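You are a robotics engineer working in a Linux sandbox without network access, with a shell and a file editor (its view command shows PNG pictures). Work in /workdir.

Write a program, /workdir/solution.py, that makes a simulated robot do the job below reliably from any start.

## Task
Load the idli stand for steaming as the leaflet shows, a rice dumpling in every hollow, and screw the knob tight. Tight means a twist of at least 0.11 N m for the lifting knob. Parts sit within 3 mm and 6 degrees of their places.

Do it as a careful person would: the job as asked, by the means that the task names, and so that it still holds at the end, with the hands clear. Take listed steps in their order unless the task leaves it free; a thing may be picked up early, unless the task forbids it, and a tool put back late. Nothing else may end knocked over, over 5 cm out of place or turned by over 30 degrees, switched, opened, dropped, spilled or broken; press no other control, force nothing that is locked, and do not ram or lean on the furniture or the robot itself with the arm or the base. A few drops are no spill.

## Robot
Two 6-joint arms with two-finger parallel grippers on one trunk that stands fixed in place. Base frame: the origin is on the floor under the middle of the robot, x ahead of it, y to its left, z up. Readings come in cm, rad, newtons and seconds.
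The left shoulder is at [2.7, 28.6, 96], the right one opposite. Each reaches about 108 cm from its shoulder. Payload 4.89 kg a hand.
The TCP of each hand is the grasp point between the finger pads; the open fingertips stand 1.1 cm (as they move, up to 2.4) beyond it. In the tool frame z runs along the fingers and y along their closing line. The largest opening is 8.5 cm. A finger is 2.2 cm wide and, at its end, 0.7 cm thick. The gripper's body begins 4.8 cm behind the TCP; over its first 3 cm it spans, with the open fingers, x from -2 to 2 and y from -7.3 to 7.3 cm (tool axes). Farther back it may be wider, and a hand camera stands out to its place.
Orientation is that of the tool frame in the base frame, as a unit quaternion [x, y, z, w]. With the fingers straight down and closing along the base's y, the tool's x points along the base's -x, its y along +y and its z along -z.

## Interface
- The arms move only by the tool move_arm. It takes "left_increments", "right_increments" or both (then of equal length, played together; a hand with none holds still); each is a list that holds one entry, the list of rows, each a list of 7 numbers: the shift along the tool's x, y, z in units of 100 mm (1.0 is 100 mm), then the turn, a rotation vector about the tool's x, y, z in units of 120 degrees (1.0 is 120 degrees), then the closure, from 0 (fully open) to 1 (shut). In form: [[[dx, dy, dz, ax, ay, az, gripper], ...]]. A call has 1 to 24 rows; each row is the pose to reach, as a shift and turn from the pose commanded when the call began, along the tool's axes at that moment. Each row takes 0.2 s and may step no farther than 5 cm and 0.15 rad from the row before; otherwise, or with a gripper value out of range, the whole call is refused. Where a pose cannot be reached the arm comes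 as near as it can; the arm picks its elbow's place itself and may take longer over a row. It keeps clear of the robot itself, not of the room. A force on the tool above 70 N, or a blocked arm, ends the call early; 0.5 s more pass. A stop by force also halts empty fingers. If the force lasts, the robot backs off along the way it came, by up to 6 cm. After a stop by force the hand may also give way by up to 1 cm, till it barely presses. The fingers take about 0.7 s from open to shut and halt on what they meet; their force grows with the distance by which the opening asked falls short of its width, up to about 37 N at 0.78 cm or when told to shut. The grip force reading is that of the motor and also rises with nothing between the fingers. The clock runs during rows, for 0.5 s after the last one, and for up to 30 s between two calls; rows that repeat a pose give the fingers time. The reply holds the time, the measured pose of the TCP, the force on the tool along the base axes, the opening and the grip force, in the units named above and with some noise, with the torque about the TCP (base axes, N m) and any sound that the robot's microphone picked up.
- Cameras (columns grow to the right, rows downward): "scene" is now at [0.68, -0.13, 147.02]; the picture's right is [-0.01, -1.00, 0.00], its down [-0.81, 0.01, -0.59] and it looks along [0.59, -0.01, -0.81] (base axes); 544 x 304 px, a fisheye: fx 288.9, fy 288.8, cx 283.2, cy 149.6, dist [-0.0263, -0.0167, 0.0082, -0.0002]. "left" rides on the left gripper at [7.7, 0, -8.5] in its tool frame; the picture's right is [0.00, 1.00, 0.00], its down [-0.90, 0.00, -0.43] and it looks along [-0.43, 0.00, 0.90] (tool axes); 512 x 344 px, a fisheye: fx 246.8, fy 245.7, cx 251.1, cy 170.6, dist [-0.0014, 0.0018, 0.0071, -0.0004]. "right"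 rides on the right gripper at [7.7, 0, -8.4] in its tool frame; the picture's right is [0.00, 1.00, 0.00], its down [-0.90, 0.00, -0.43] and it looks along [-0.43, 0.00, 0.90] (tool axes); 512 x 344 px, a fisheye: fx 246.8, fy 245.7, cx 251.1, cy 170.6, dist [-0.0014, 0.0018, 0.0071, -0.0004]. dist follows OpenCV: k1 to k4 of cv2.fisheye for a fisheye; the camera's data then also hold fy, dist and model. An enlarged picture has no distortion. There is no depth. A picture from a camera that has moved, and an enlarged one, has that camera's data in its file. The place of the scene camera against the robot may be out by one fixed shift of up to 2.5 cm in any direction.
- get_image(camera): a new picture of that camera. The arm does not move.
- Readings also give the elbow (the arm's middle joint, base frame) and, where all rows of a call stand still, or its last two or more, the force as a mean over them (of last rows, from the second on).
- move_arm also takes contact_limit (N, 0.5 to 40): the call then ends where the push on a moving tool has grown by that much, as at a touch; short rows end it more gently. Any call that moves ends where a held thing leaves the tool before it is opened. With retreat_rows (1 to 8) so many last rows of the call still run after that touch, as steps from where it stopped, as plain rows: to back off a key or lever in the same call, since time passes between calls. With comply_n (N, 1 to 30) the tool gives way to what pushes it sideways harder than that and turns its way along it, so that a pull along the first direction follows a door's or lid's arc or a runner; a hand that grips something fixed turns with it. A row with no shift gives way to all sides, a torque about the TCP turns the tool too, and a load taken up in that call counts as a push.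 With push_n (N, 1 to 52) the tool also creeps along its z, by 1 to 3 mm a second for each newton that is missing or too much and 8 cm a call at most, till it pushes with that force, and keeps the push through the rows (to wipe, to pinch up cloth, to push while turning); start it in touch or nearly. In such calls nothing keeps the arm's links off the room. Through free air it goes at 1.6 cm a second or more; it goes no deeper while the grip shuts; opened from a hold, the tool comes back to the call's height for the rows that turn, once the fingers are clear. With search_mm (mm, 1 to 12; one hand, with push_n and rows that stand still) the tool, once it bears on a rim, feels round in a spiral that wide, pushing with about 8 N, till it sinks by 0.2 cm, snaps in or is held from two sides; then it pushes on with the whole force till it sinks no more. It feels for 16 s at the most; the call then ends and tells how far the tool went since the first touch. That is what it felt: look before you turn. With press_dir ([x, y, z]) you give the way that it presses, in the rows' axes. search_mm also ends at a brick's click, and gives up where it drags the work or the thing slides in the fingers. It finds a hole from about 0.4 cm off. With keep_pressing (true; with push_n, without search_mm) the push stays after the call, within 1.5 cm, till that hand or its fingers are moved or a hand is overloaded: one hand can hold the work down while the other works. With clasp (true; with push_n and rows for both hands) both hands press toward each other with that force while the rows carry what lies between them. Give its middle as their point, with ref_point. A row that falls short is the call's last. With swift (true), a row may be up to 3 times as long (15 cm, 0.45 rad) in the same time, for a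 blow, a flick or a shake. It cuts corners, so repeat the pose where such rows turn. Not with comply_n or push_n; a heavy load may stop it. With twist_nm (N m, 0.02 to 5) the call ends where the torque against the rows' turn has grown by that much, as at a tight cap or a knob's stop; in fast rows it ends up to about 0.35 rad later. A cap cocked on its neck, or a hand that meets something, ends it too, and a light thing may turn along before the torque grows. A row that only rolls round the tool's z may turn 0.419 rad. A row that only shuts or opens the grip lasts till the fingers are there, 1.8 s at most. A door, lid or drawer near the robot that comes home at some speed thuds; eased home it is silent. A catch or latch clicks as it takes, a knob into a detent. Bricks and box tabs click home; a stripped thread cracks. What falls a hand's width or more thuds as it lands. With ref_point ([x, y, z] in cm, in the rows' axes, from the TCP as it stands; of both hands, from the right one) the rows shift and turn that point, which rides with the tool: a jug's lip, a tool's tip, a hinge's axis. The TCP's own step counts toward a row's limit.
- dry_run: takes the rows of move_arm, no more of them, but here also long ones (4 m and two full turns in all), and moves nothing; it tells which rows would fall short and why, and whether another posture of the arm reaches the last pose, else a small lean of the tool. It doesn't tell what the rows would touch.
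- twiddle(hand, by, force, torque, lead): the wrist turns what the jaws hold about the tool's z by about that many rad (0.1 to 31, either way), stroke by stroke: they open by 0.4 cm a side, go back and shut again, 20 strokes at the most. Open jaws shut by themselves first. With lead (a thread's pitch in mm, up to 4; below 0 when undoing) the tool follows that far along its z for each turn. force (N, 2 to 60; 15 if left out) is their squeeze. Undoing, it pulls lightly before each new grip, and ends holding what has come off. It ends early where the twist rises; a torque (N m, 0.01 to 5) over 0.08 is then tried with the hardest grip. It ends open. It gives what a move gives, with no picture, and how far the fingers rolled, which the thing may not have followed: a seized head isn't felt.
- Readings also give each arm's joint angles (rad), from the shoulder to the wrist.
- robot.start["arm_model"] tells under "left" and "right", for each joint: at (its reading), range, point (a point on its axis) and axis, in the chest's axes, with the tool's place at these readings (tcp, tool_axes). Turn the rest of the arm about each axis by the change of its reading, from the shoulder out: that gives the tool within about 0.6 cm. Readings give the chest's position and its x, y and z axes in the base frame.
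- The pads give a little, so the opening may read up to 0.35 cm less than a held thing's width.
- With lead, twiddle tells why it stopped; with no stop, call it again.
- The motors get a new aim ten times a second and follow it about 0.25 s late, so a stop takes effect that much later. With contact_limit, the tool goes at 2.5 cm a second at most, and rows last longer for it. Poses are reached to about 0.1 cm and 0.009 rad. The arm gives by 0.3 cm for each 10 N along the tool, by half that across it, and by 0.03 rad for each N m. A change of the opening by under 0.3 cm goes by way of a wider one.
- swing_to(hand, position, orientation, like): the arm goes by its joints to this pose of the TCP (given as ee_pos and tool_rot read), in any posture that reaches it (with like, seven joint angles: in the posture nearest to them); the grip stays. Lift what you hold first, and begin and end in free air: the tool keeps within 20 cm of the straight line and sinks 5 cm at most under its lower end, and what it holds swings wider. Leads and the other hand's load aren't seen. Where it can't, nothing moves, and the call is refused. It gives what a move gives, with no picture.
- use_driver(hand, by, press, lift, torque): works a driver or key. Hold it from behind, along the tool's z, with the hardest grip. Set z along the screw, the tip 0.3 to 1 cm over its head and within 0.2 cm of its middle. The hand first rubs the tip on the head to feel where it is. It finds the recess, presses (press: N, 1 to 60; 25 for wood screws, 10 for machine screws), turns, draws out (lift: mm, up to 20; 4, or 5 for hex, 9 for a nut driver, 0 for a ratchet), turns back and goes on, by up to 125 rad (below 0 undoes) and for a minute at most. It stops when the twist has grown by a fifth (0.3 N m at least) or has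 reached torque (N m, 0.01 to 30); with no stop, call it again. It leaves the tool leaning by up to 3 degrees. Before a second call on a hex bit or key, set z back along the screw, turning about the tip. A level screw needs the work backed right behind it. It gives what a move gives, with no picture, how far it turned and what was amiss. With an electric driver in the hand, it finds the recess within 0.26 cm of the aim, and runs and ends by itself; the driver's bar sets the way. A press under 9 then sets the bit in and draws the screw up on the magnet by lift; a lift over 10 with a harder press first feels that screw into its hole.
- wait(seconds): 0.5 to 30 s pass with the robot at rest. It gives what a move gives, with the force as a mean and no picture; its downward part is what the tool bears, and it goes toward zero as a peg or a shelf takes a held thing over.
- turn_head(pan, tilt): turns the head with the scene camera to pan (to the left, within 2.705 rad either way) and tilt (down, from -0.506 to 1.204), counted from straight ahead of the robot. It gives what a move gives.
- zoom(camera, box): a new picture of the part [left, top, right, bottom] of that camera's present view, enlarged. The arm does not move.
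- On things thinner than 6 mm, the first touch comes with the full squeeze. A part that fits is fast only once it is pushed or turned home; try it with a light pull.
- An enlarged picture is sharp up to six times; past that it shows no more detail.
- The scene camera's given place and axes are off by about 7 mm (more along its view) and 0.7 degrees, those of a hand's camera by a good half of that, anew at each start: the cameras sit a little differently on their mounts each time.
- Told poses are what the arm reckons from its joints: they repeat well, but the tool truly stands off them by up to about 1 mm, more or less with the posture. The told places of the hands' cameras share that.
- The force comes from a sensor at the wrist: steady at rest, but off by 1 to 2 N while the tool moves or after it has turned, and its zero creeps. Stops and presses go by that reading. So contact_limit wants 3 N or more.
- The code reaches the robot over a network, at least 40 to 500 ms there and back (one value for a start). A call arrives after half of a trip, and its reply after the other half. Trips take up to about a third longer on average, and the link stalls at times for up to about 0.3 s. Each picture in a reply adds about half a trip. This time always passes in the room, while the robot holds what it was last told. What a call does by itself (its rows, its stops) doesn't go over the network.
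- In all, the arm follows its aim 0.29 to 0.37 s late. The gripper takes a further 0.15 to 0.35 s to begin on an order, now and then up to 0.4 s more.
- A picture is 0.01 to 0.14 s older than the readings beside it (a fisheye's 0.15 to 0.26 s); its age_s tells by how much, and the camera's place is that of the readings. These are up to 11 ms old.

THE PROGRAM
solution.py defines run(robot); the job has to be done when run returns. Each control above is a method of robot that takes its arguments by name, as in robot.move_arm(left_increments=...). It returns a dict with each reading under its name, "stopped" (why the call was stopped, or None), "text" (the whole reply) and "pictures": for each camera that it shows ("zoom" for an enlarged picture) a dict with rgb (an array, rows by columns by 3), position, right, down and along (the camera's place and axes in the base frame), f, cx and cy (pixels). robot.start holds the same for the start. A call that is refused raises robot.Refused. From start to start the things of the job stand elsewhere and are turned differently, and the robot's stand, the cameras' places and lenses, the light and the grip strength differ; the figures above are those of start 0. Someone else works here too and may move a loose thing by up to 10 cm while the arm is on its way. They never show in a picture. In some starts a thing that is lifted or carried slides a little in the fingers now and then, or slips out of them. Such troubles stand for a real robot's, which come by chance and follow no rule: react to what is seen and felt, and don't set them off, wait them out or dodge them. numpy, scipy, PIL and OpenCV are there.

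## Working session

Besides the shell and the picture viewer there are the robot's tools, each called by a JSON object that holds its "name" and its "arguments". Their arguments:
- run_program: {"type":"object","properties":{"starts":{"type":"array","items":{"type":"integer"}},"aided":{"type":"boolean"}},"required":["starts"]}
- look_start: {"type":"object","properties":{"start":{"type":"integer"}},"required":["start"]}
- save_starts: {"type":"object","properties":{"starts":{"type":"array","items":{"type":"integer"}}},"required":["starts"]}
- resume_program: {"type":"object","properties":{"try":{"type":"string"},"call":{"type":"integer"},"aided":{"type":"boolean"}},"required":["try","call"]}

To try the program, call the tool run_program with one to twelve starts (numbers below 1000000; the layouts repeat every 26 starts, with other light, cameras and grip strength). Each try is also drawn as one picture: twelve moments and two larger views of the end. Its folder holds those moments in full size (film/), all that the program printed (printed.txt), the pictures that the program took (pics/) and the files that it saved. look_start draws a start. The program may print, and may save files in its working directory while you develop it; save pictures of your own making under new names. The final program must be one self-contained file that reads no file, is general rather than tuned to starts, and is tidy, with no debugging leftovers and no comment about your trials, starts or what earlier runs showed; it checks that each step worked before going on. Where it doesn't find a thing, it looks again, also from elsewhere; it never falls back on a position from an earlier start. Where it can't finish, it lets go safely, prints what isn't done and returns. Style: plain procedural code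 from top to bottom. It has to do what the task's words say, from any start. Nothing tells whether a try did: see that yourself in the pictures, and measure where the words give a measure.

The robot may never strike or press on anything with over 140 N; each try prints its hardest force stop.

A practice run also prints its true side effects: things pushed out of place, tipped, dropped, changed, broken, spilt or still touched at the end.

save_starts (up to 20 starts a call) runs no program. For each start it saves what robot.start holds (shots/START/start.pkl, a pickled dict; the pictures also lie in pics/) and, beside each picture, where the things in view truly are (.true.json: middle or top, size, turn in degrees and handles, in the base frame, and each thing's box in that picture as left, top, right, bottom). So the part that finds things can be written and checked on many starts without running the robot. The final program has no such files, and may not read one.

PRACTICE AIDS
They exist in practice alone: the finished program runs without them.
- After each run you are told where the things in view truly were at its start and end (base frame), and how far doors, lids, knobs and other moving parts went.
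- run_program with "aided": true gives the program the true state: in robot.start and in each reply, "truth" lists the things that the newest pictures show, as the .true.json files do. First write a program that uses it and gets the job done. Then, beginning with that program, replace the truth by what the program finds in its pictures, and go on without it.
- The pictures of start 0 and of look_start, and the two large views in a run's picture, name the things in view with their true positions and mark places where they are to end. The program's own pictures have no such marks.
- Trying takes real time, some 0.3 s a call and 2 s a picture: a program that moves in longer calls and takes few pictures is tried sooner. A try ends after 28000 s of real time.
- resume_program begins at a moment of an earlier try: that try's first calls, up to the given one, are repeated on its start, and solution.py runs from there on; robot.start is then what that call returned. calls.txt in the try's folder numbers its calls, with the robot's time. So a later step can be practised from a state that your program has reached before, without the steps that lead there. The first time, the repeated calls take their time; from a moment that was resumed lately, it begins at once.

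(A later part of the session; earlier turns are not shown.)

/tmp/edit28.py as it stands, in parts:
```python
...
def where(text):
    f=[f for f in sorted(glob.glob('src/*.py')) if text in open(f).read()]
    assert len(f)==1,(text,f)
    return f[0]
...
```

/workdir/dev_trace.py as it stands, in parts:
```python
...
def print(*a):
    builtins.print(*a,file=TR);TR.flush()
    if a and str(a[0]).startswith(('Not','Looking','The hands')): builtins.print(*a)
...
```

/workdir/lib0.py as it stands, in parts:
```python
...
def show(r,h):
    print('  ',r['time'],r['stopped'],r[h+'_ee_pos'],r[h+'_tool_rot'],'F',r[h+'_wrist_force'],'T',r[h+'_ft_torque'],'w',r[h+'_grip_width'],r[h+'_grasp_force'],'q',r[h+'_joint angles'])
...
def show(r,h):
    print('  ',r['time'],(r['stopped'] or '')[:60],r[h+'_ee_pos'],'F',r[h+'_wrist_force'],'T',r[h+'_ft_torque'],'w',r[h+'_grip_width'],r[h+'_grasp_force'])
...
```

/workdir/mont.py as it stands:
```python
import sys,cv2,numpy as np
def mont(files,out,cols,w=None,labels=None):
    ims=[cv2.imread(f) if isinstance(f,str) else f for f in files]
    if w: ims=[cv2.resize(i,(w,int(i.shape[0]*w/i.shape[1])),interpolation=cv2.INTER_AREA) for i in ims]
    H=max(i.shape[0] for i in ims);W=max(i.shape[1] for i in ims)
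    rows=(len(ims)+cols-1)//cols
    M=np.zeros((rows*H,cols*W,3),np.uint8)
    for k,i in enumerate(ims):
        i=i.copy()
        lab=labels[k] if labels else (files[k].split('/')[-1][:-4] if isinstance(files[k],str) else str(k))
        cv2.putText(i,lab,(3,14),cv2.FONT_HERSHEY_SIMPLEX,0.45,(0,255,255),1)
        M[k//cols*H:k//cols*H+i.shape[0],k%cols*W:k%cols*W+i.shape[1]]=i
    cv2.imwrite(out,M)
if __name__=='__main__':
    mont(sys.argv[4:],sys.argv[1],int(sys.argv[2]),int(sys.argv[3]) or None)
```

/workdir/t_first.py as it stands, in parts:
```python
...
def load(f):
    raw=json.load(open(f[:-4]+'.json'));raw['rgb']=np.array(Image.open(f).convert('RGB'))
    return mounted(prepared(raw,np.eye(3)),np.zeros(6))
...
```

```bash
cd /workdir && cat > t_nest.py <<'EOF'
import pickle,glob,numpy as np
from scipy.spatial.transform import Rotation
rows=[]
for f in sorted(glob.glob('runs/*/log.pkl')):
    try: L=pickle.load(open(f,'rb'))
    except Exception: continue
    last={}
    for e in L:
        T=e.get('truth') or []
        st=[t for t in T if t['name']=='stand foot']
        if not st: continue
        c=np.array(st[0]['centre'])
        P=[t for t in T if 'plate' in t['name'] and np.hypot(*(np.array(t['centre'])-c)[:2])<.5 and t['centre'][2]<87]
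        for d in T:
            if 'dumpling' not in d['name']: continue
            for p in P:
                v=np.array(d['centre'])-p['centre']
                if 3.5<np.hypot(*v[:2])<5.5 and 0.1<v[2]<1.0:
                    a=np.radians(p['yaw']-90+120*np.arange(3));k=np.argmax(np.cos(a)*v[0]+np.sin(a)*v[1])
                    r=v[:2]@[np.cos(a[k]),np.sin(a[k])];t=v[:2]@[-np.sin(a[k]),np.cos(a[k])]
                    last.setdefault((round(p['centre'][2]/4.7),k),[]).append((r,t,v[2],p['tilt'],d['tilt'],d['yaw']-np.degrees(a[k]),e['job'].get('knobs',0),d['foot_top_z'][0]-p['foot_top_z'][0],d['foot_top_z'][1]-d['foot_top_z'][0],*d['size']))
    for k,v in last.items(): rows.append((f[5:-8],k,np.array(v)))
pickle.dump(rows,open('/tmp/m/nest.pkl','wb'))
A=np.array([np.mean(v[-3:],0) for _,_,v in rows])
print(len(A),'radial mean %.2f sd %.2f  tang mean %.2f sd %.2f'%(A[:,0].mean(),A[:,0].std(),A[:,1].mean(),A[:,1].std()))
print('sizes',set(map(tuple,np.round(A[:,9:],1))))
print('tilt',np.percentile(A[:,4],[5,25,50,75,95,100]),'plate tilt',np.percentile(A[:,3],[5,50,95]))
o=np.hypot(A[:,0]-4.45,A[:,1]);print(np.histogram(o,np.arange(0,.6,.05)))
import cv2
im=np.full((700,700,3),255,np.uint8)
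for R in(.1,.2,.3,.4):cv2.circle(im,(350,350),int(R*700),(200,200,200),1)
for a in A:cv2.circle(im,(int(350+(a[0]-4.45)*700),int(350-a[1]*700)),3,(0,0,255) if a[4]>25 else (255,0,0),-1)
cv2.imwrite('/tmp/show.png',im)
EOF
python3 t_nest.py
```

```text
603 radial mean 4.42 sd 0.12  tang mean -0.01 sd 0.12
sizes {(np.float64(3.6), np.float64(3.4), np.float64(3.3))}
tilt [  0.   0.   0.   0.   3. 157.] plate tilt [0. 0. 0.]
(array([ 38, 106, 154, 150,  97,  42,   7,   7,   2,   0,   0]), array([0.  , 0.05, 0.1 , 0.15, 0.2 , 0.25, 0.3 , 0.35, 0.4 , 0.45, 0.5 ,
       0.55]))
```

View /tmp/show.png

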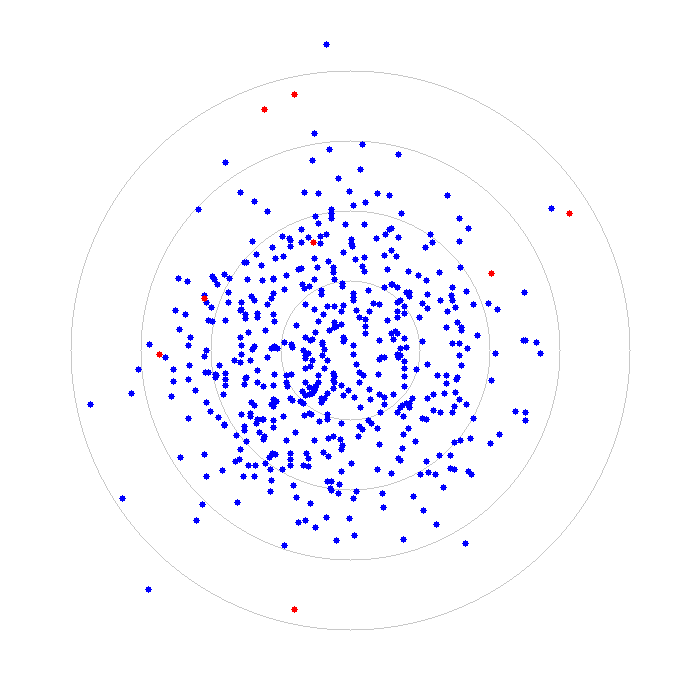

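```bash
cd /workdir && cat > t_nest2.py <<'EOF'
import pickle,numpy as np
rows=pickle.load(open('/tmp/m/nest.pkl','rb'))
A=np.array([np.mean(v[-3:],0) for _,_,v in rows]);Y=np.radians([v[-1,5] for _,_,v in rows])
ok=A[:,4]<5
z=(A[:,0]+1j*A[:,1])[ok];M=np.c_[np.ones(ok.sum()),np.exp(1j*Y[ok])]
c=np.linalg.lstsq(M,z,rcond=None)[0];print('centre, body offset',c)
res=z-M@c;print('sd',res.real.std(),res.imag.std(),np.histogram(abs(res),np.arange(0,.55,.05))[0])
b=res*np.exp(-1j*Y[ok]);print('in body axes sd',b.real.std(),b.imag.std())
names=np.array([r[0] for r in rows])[ok]
for i in np.argsort(-abs(res))[:16]:print(names[i],np.round(res[i],2),round(abs(res[i]),2),A[ok][i,[2,3,4,6,7]].round(2))
print('tilted:',(~ok).sum());
for i in np.where(~ok)[0]:print(rows[i][0],rows[i][1],A[i,[0,1,2,4,7,8]].round(2))
import cv2
im=np.full((700,1400,3),255,np.uint8)
for k,w in enumerate((res,b)):
  for R in(.1,.2,.3,.4):cv2.circle(im,(350+700*k,350),int(R*700),(200,200,200),1)
  for a in w:cv2.circle(im,(int(350+700*k+a.real*700),int(350-a.imag*700)),3,(255,0,0),-1)
cv2.imwrite('/tmp/show.png',im)
EOF
python3 t_nest2.py
```

```text
centre, body offset [4.42252489-0.00930196j 0.00634646+0.00318667j]
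sd 0.11277421691294684 0.11283641527917992 [ 41 113 155 162  76  33   4   0   0   0]
in body axes sd 0.11639836173289086 0.10909400533156266
022_start18 (0.2-0.27j) 0.34 [0.6  0.   0.   0.33 0.3 ]
045_start86 (-0.02+0.32j) 0.32 [0.6 0.  0.  0.  0.3]
016_start0 (0.1+0.29j) 0.31 [0.6 0.  3.  0.  0.3]
017_start5 (0.04+0.3j) 0.3 [0.6 0.  0.  0.  0.3]
042_start84 (0.3+0.03j) 0.3 [0.6  0.   1.   0.33 0.3 ]
026_start22 (0.28-0.1j) 0.3 [0.6 0.  0.  0.  0.3]
017_start9 (0.28+0.1j) 0.3 [0.6 0.  0.  0.  0.3]
019_start0 0.29j 0.29 [0.6 0.  0.  1.  0.3]
041_start80 (0.29+0j) 0.29 [0.6  0.   3.   0.33 0.2 ]
016_start0 (0.16-0.25j) 0.29 [0.6 0.  0.  0.  0.3]
044_start3001 (-0.2+0.21j) 0.29 [0.6  0.   0.   0.33 0.3 ]
026_start56 (0.11-0.27j) 0.29 [0.6  0.   0.   0.33 0.3 ]
041_start79 (0.16+0.24j) 0.29 [0.6  0.   0.   0.33 0.3 ]
044_start3000 (-0.28-0.06j) 0.28 [0.6  0.   3.   0.33 0.2 ]
044_start3000 (0.27-0.08j) 0.28 [0.6  0.   2.   0.33 0.3 ]
041_start79 (-0.07-0.27j) 0.28 [0.6  0.   2.   0.33 0.27]
tilted: 19
014_start0 (16, np.int64(0)) [ 4.08 -0.08  0.7  10.    0.1   3.9 ]
022_start13 (17, np.int64(2)) [ 4.23 -0.24  0.6   5.    0.2   3.7 ]
026_start22 (17, np.int64(2)) [  4.37   0.36   0.6  110.    -0.7    5.3 ]
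026_start55 (17, np.int64(1)) [ 4.12 -0.21  0.8   7.    0.8   3.9 ]
026_start55 (16, np.int64(1)) [ 4.21 -0.15  0.8   6.    0.8   3.8 ]
026_start56 (18, np.int64(1)) [  4.65   0.11   0.6  110.    -0.8    5.6 ]
026_start57 (16, np.int64(1)) [4.27 0.27 0.6  6.   0.2  3.7 ]
026_start57 (17, np.int64(2)) [ 4.16 -0.34  0.7  12.    0.    4.2 ]
026_start57 (17, np.int64(1)) [ 4.18e+00 -1.00e-02  7.00e-01  5.00e+01 -3.00e-01  4.70e+00]
026_start57 (18, np.int64(1)) [ 4.76  0.19  0.7  49.   -0.7   5.5 ]
026_start57 (18, np.int64(0)) [ 4.37 -0.37  0.6  96.   -0.4   4.9 ]
029_start62 (16, np.int64(2)) [ 4.42  0.44  0.7  15.   -0.1   4.4 ]
029_start62 (16, np.int64(1)) [4.74 0.2  0.7  7.   0.1  3.9 ]
034_start67 (17, np.int64(0)) [ 4.15 -0.03  0.6   5.    0.2   3.6 ]
034_start69 (18, np.int64(1)) [ 4.24e+00  7.00e-02  6.00e-01  1.57e+02 -4.00e-01  4.80e+00]
034_start70 (16, np.int64(1)) [  4.33   0.34   0.6  109.    -0.2    4.3 ]
034_start71 (18, np.int64(1)) [ 4.4   0.15  0.6  80.   -0.5   5.  ]
041_start79 (18, np.int64(0)) [ 4.19 -0.01  0.6   5.    0.2   3.7 ]
044_start3001 (17, np.int64(1)) [4.4  0.19 0.6  5.   0.2  3.7 ]
```

View /tmp/show.png

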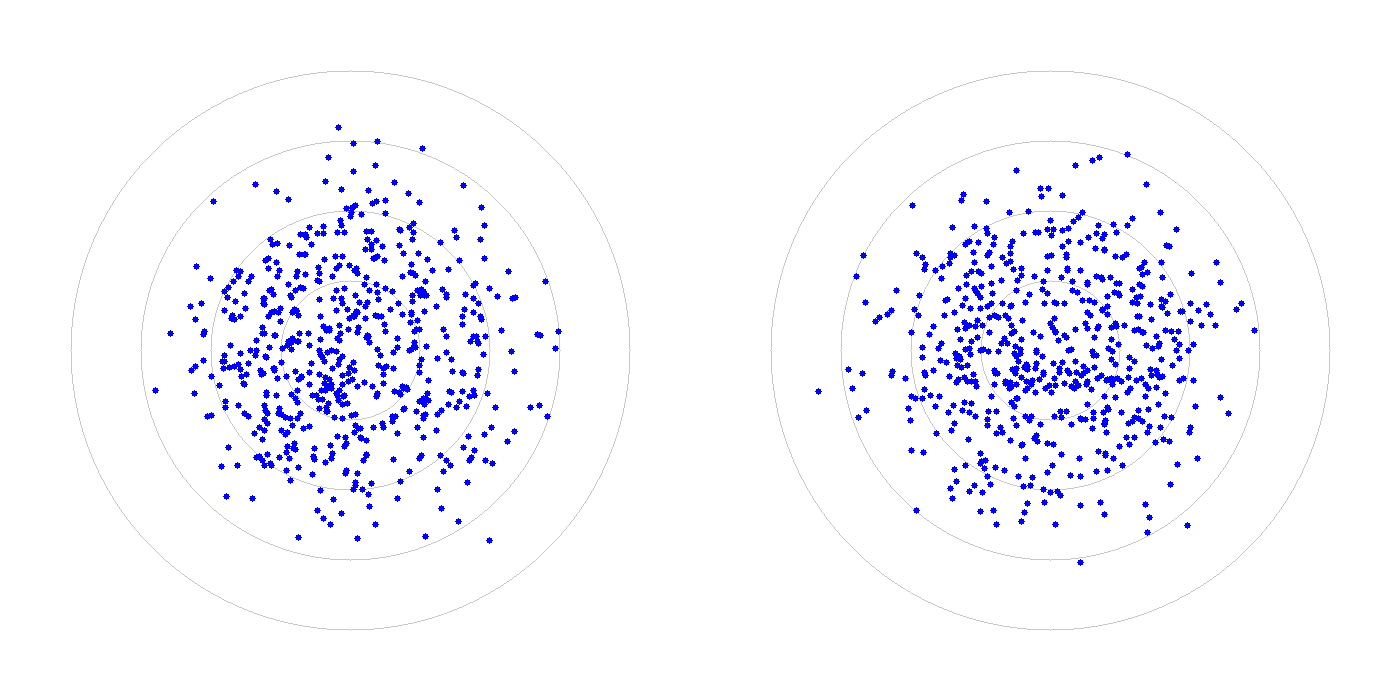

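```bash
cd /workdir && for r in 035 036 038 039 043 047 048 049; do cat runs/${r}_start*/printed.txt; done | grep -v "^The stand is loaded" | sort | uniq -c | sort -rn; echo; for r in 047 048 049; do grep -H Looking runs/${r}_start*/printed.txt; done | sed 's/.printed.txt:Looking again, as//' ; grep -l "dumpling" runs/*/printed.txt; cat t_pics.py; ls runs/049_start4019/pics | grep png | tr '\n' ' '
```

```text
     11 Looking again, as the plate slipped out of the fingers.
     10 Looking again, as the fingers did not get hold of the plate.
      9 Looking again, as the fingers did not get hold of the spacer.
      8 Looking again, as the stand's foot could not be measured.
      8 Looking again, as the spacer slipped out of the fingers.
      7 Looking again, as no spacer was found.
      4 Looking again, as the dumpling is not seen in its hollow.
      3 Looking again, as the fingers did not get hold of the knob.
      2 Looking again, as the knob slipped out of the fingers.
      2 Looking again, as the dumpling did not get down to its hollow.
      2 Looking again, as no hand could get at the dumpling.
      1 Not done, as the stand's foot could not be measured. The knob is not tight, and the stand holds 0 of 3 plates, 0 of 9 dumplings, 0 of 2 spacers, 0 of 1 knobs.
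      1 Not done, as no spacer was found. The knob is not tight, and the stand holds 2 of 3 plates, 6 of 9 dumplings, 1 of 2 spacers, 0 of 1 knobs.
      1 Looking again, as the knob is not seen on the rod.

runs/047_start4000 the plate slipped out of the fingers.
runs/047_start4001 the fingers did not get hold of the knob.
runs/047_start4002 the fingers did not get hold of the plate.
runs/047_start4005 the spacer slipped out of the fingers.
runs/047_start4008 the fingers did not get hold of the plate.
runs/048_start4010 the fingers did not get hold of the plate.
runs/048_start4011 the fingers did not get hold of the plate.
runs/048_start4014 the plate slipped out of the fingers.
runs/048_start4017 the plate slipped out of the fingers.
runs/048_start4017 the knob slipped out of the fingers.
runs/049_start4018 the plate slipped out of the fingers.
runs/049_start4018 the fingers did not get hold of the plate.
runs/049_start4019 the dumpling is not seen in its hollow.
runs/049_start4023 the fingers did not get hold of the spacer.
runs/049_start4024 the fingers did not get hold of the spacer.
runs/007_start0/printed.txt
runs/008_start0/printed.txt
runs/014_start0/printed.txt
runs/016_start0/printed.txt
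runs/016_start1/printed.txt
runs/016_start2/printed.txt
runs/016_start3/printed.txt
runs/019_start1/printed.txt
runs/019_start4/printed.txt
runs/022_start19/printed.txt
runs/023_start22/printed.txt
runs/023_start55/printed.txt
runs/026_start22/printed.txt
runs/026_start55/printed.txt
runs/026_start56/printed.txt
runs/026_start57/printed.txt
runs/026_start59/printed.txt
runs/034_start67/printed.txt
runs/034_start69/printed.txt
runs/034_start70/printed.txt
runs/034_start71/printed.txt
runs/036_start1011/printed.txt
runs/041_start72/printed.txt
runs/041_start75/printed.txt
runs/041_start81/printed.txt
runs/043_start3000/printed.txt
runs/043_start3001/printed.txt
runs/043_start3004/printed.txt
runs/043_start3005/printed.txt
runs/044_start3000/printed.txt
runs/044_start3001/printed.txt
runs/044_start3005/printed.txt
runs/046_start88/printed.txt
runs/049_start4019/printed.txt
import glob,json,os,sys
r=sys.argv[1]
F=sorted(glob.glob('runs/%s/pics/*.json'%r))
C=[l.split() for l in open('runs/%s/calls.txt'%r)]
P=[c for c in C if c[3] in('get_image','zoom')]
F=[f for f in F if not os.path.basename(f).startswith('000')]
if len(sys.argv)==2:
    print(' '.join('%s:%s(%d,%d,%d)'%(c[0],os.path.basename(f).split('_')[1][0],*json.load(open(f))['position']) for f,c in zip(F,P)))
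else:
    from mont import mont
    D={c[0]:f[:-4]+'png' for f,c in zip(F,P)}
    mont([D[a] for a in sys.argv[2:]],'/tmp/show.png',3,512,labels=sys.argv[2:])
000_left.png 000_right.png 000_scene.png 004_zoom.png 005_zoom.png 006_zoom.png 007_zoom.png 008_zoom.png 011_right.png 013_right.png 016_right.png 018_right.png 021_right.png 024_right.png 026_right.png 029_right.png 033_left.png 035_left.png 038_left.png 040_left.png 043_left.png 045_left.png 048_left.png 050_left.png 054_left.png 062_left.png 069_left.png 075_right.png 082_right.png 089_right.png 092_right.png 095_right.png 097_right.png 099_right.png 102_right.png 104_right.png 108_left.png 110_left.png 112_left.png 115_left.png 120_right.png 127_right.png 133_right.png 136_right.png 143_right.png 149_right.png 152_right.png 159_right.png 165_right.png 170_left.png 176_left.png 182_left.png 186_right.png 193_right.png 199_right.png 202_right.png 209_right.png 214_right.png 217_right.png 224_right.png 229_right.png 233_right.png 239_right.png 247_right.png 251_left.png 258_left.png 263_left.png 268_right.png 274_right.png 279_right.png 284_right.png 290_right.png 295_right.png 299_right.png 305_right.png 310_right.png 314_right.png 320_right.png 325_right.png 328_right.png 
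```

```bash
cd /workdir && python3 - <<'EOF'
from mont import mont
d='runs/049_start4019/pics/'
n=['075_right','082_right','089_right','092_right','120_right','133_right']
mont([d+x+'.png' for x in n],'/tmp/show.png',3,512,labels=n)
EOF
```

```text
(no output)
```

View /tmp/show.png

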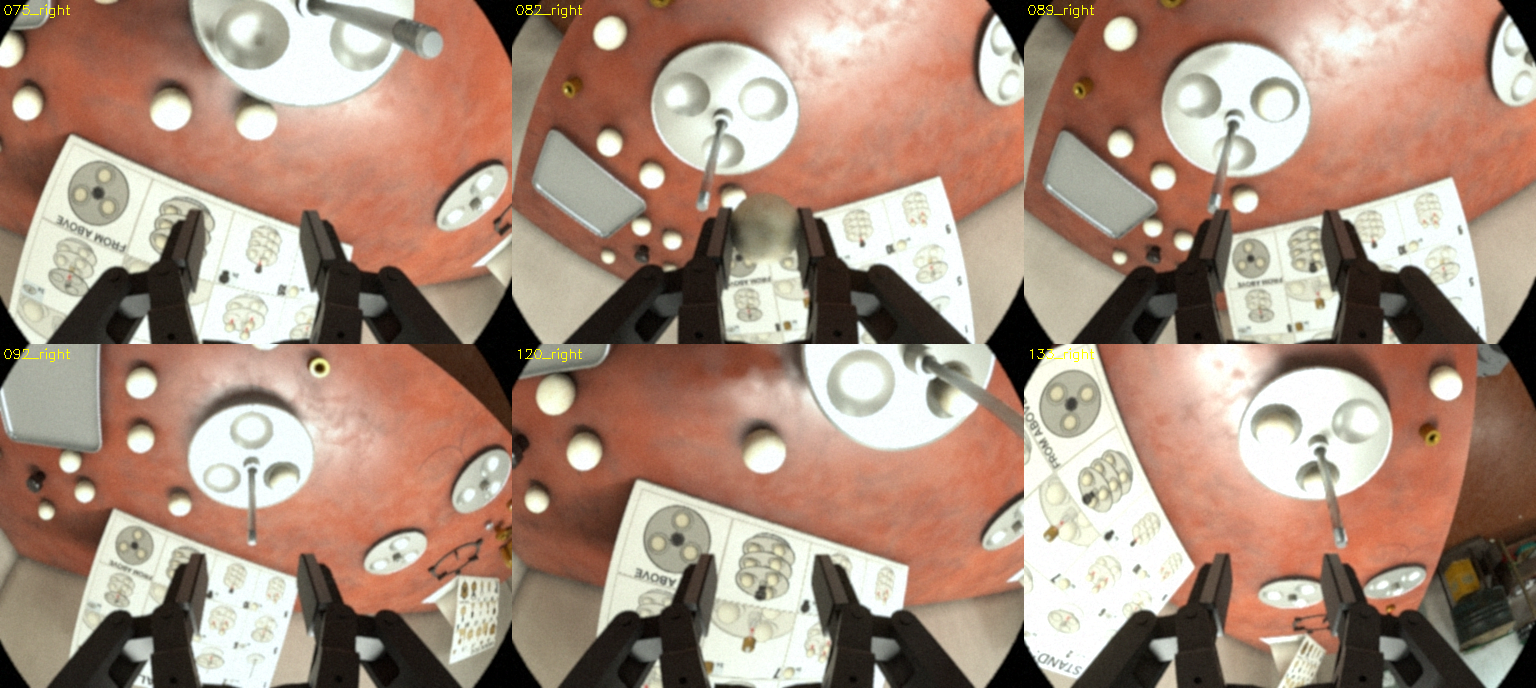

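```bash
cd /workdir && md5sum solution.py runs/04[789]_start*/solution.py | cut -d' ' -f1 | sort | uniq -c && grep -nE "open\(|pickle|truth|import " solution.py; python3 -c "import solution; print(callable(solution.run))"
```

```text
     27 677785712174c794d93b5d5ca66b81e7
7:import itertools
9:import cv2
10:import numpy as np
11:from scipy.spatial.transform import Rotation
True
```

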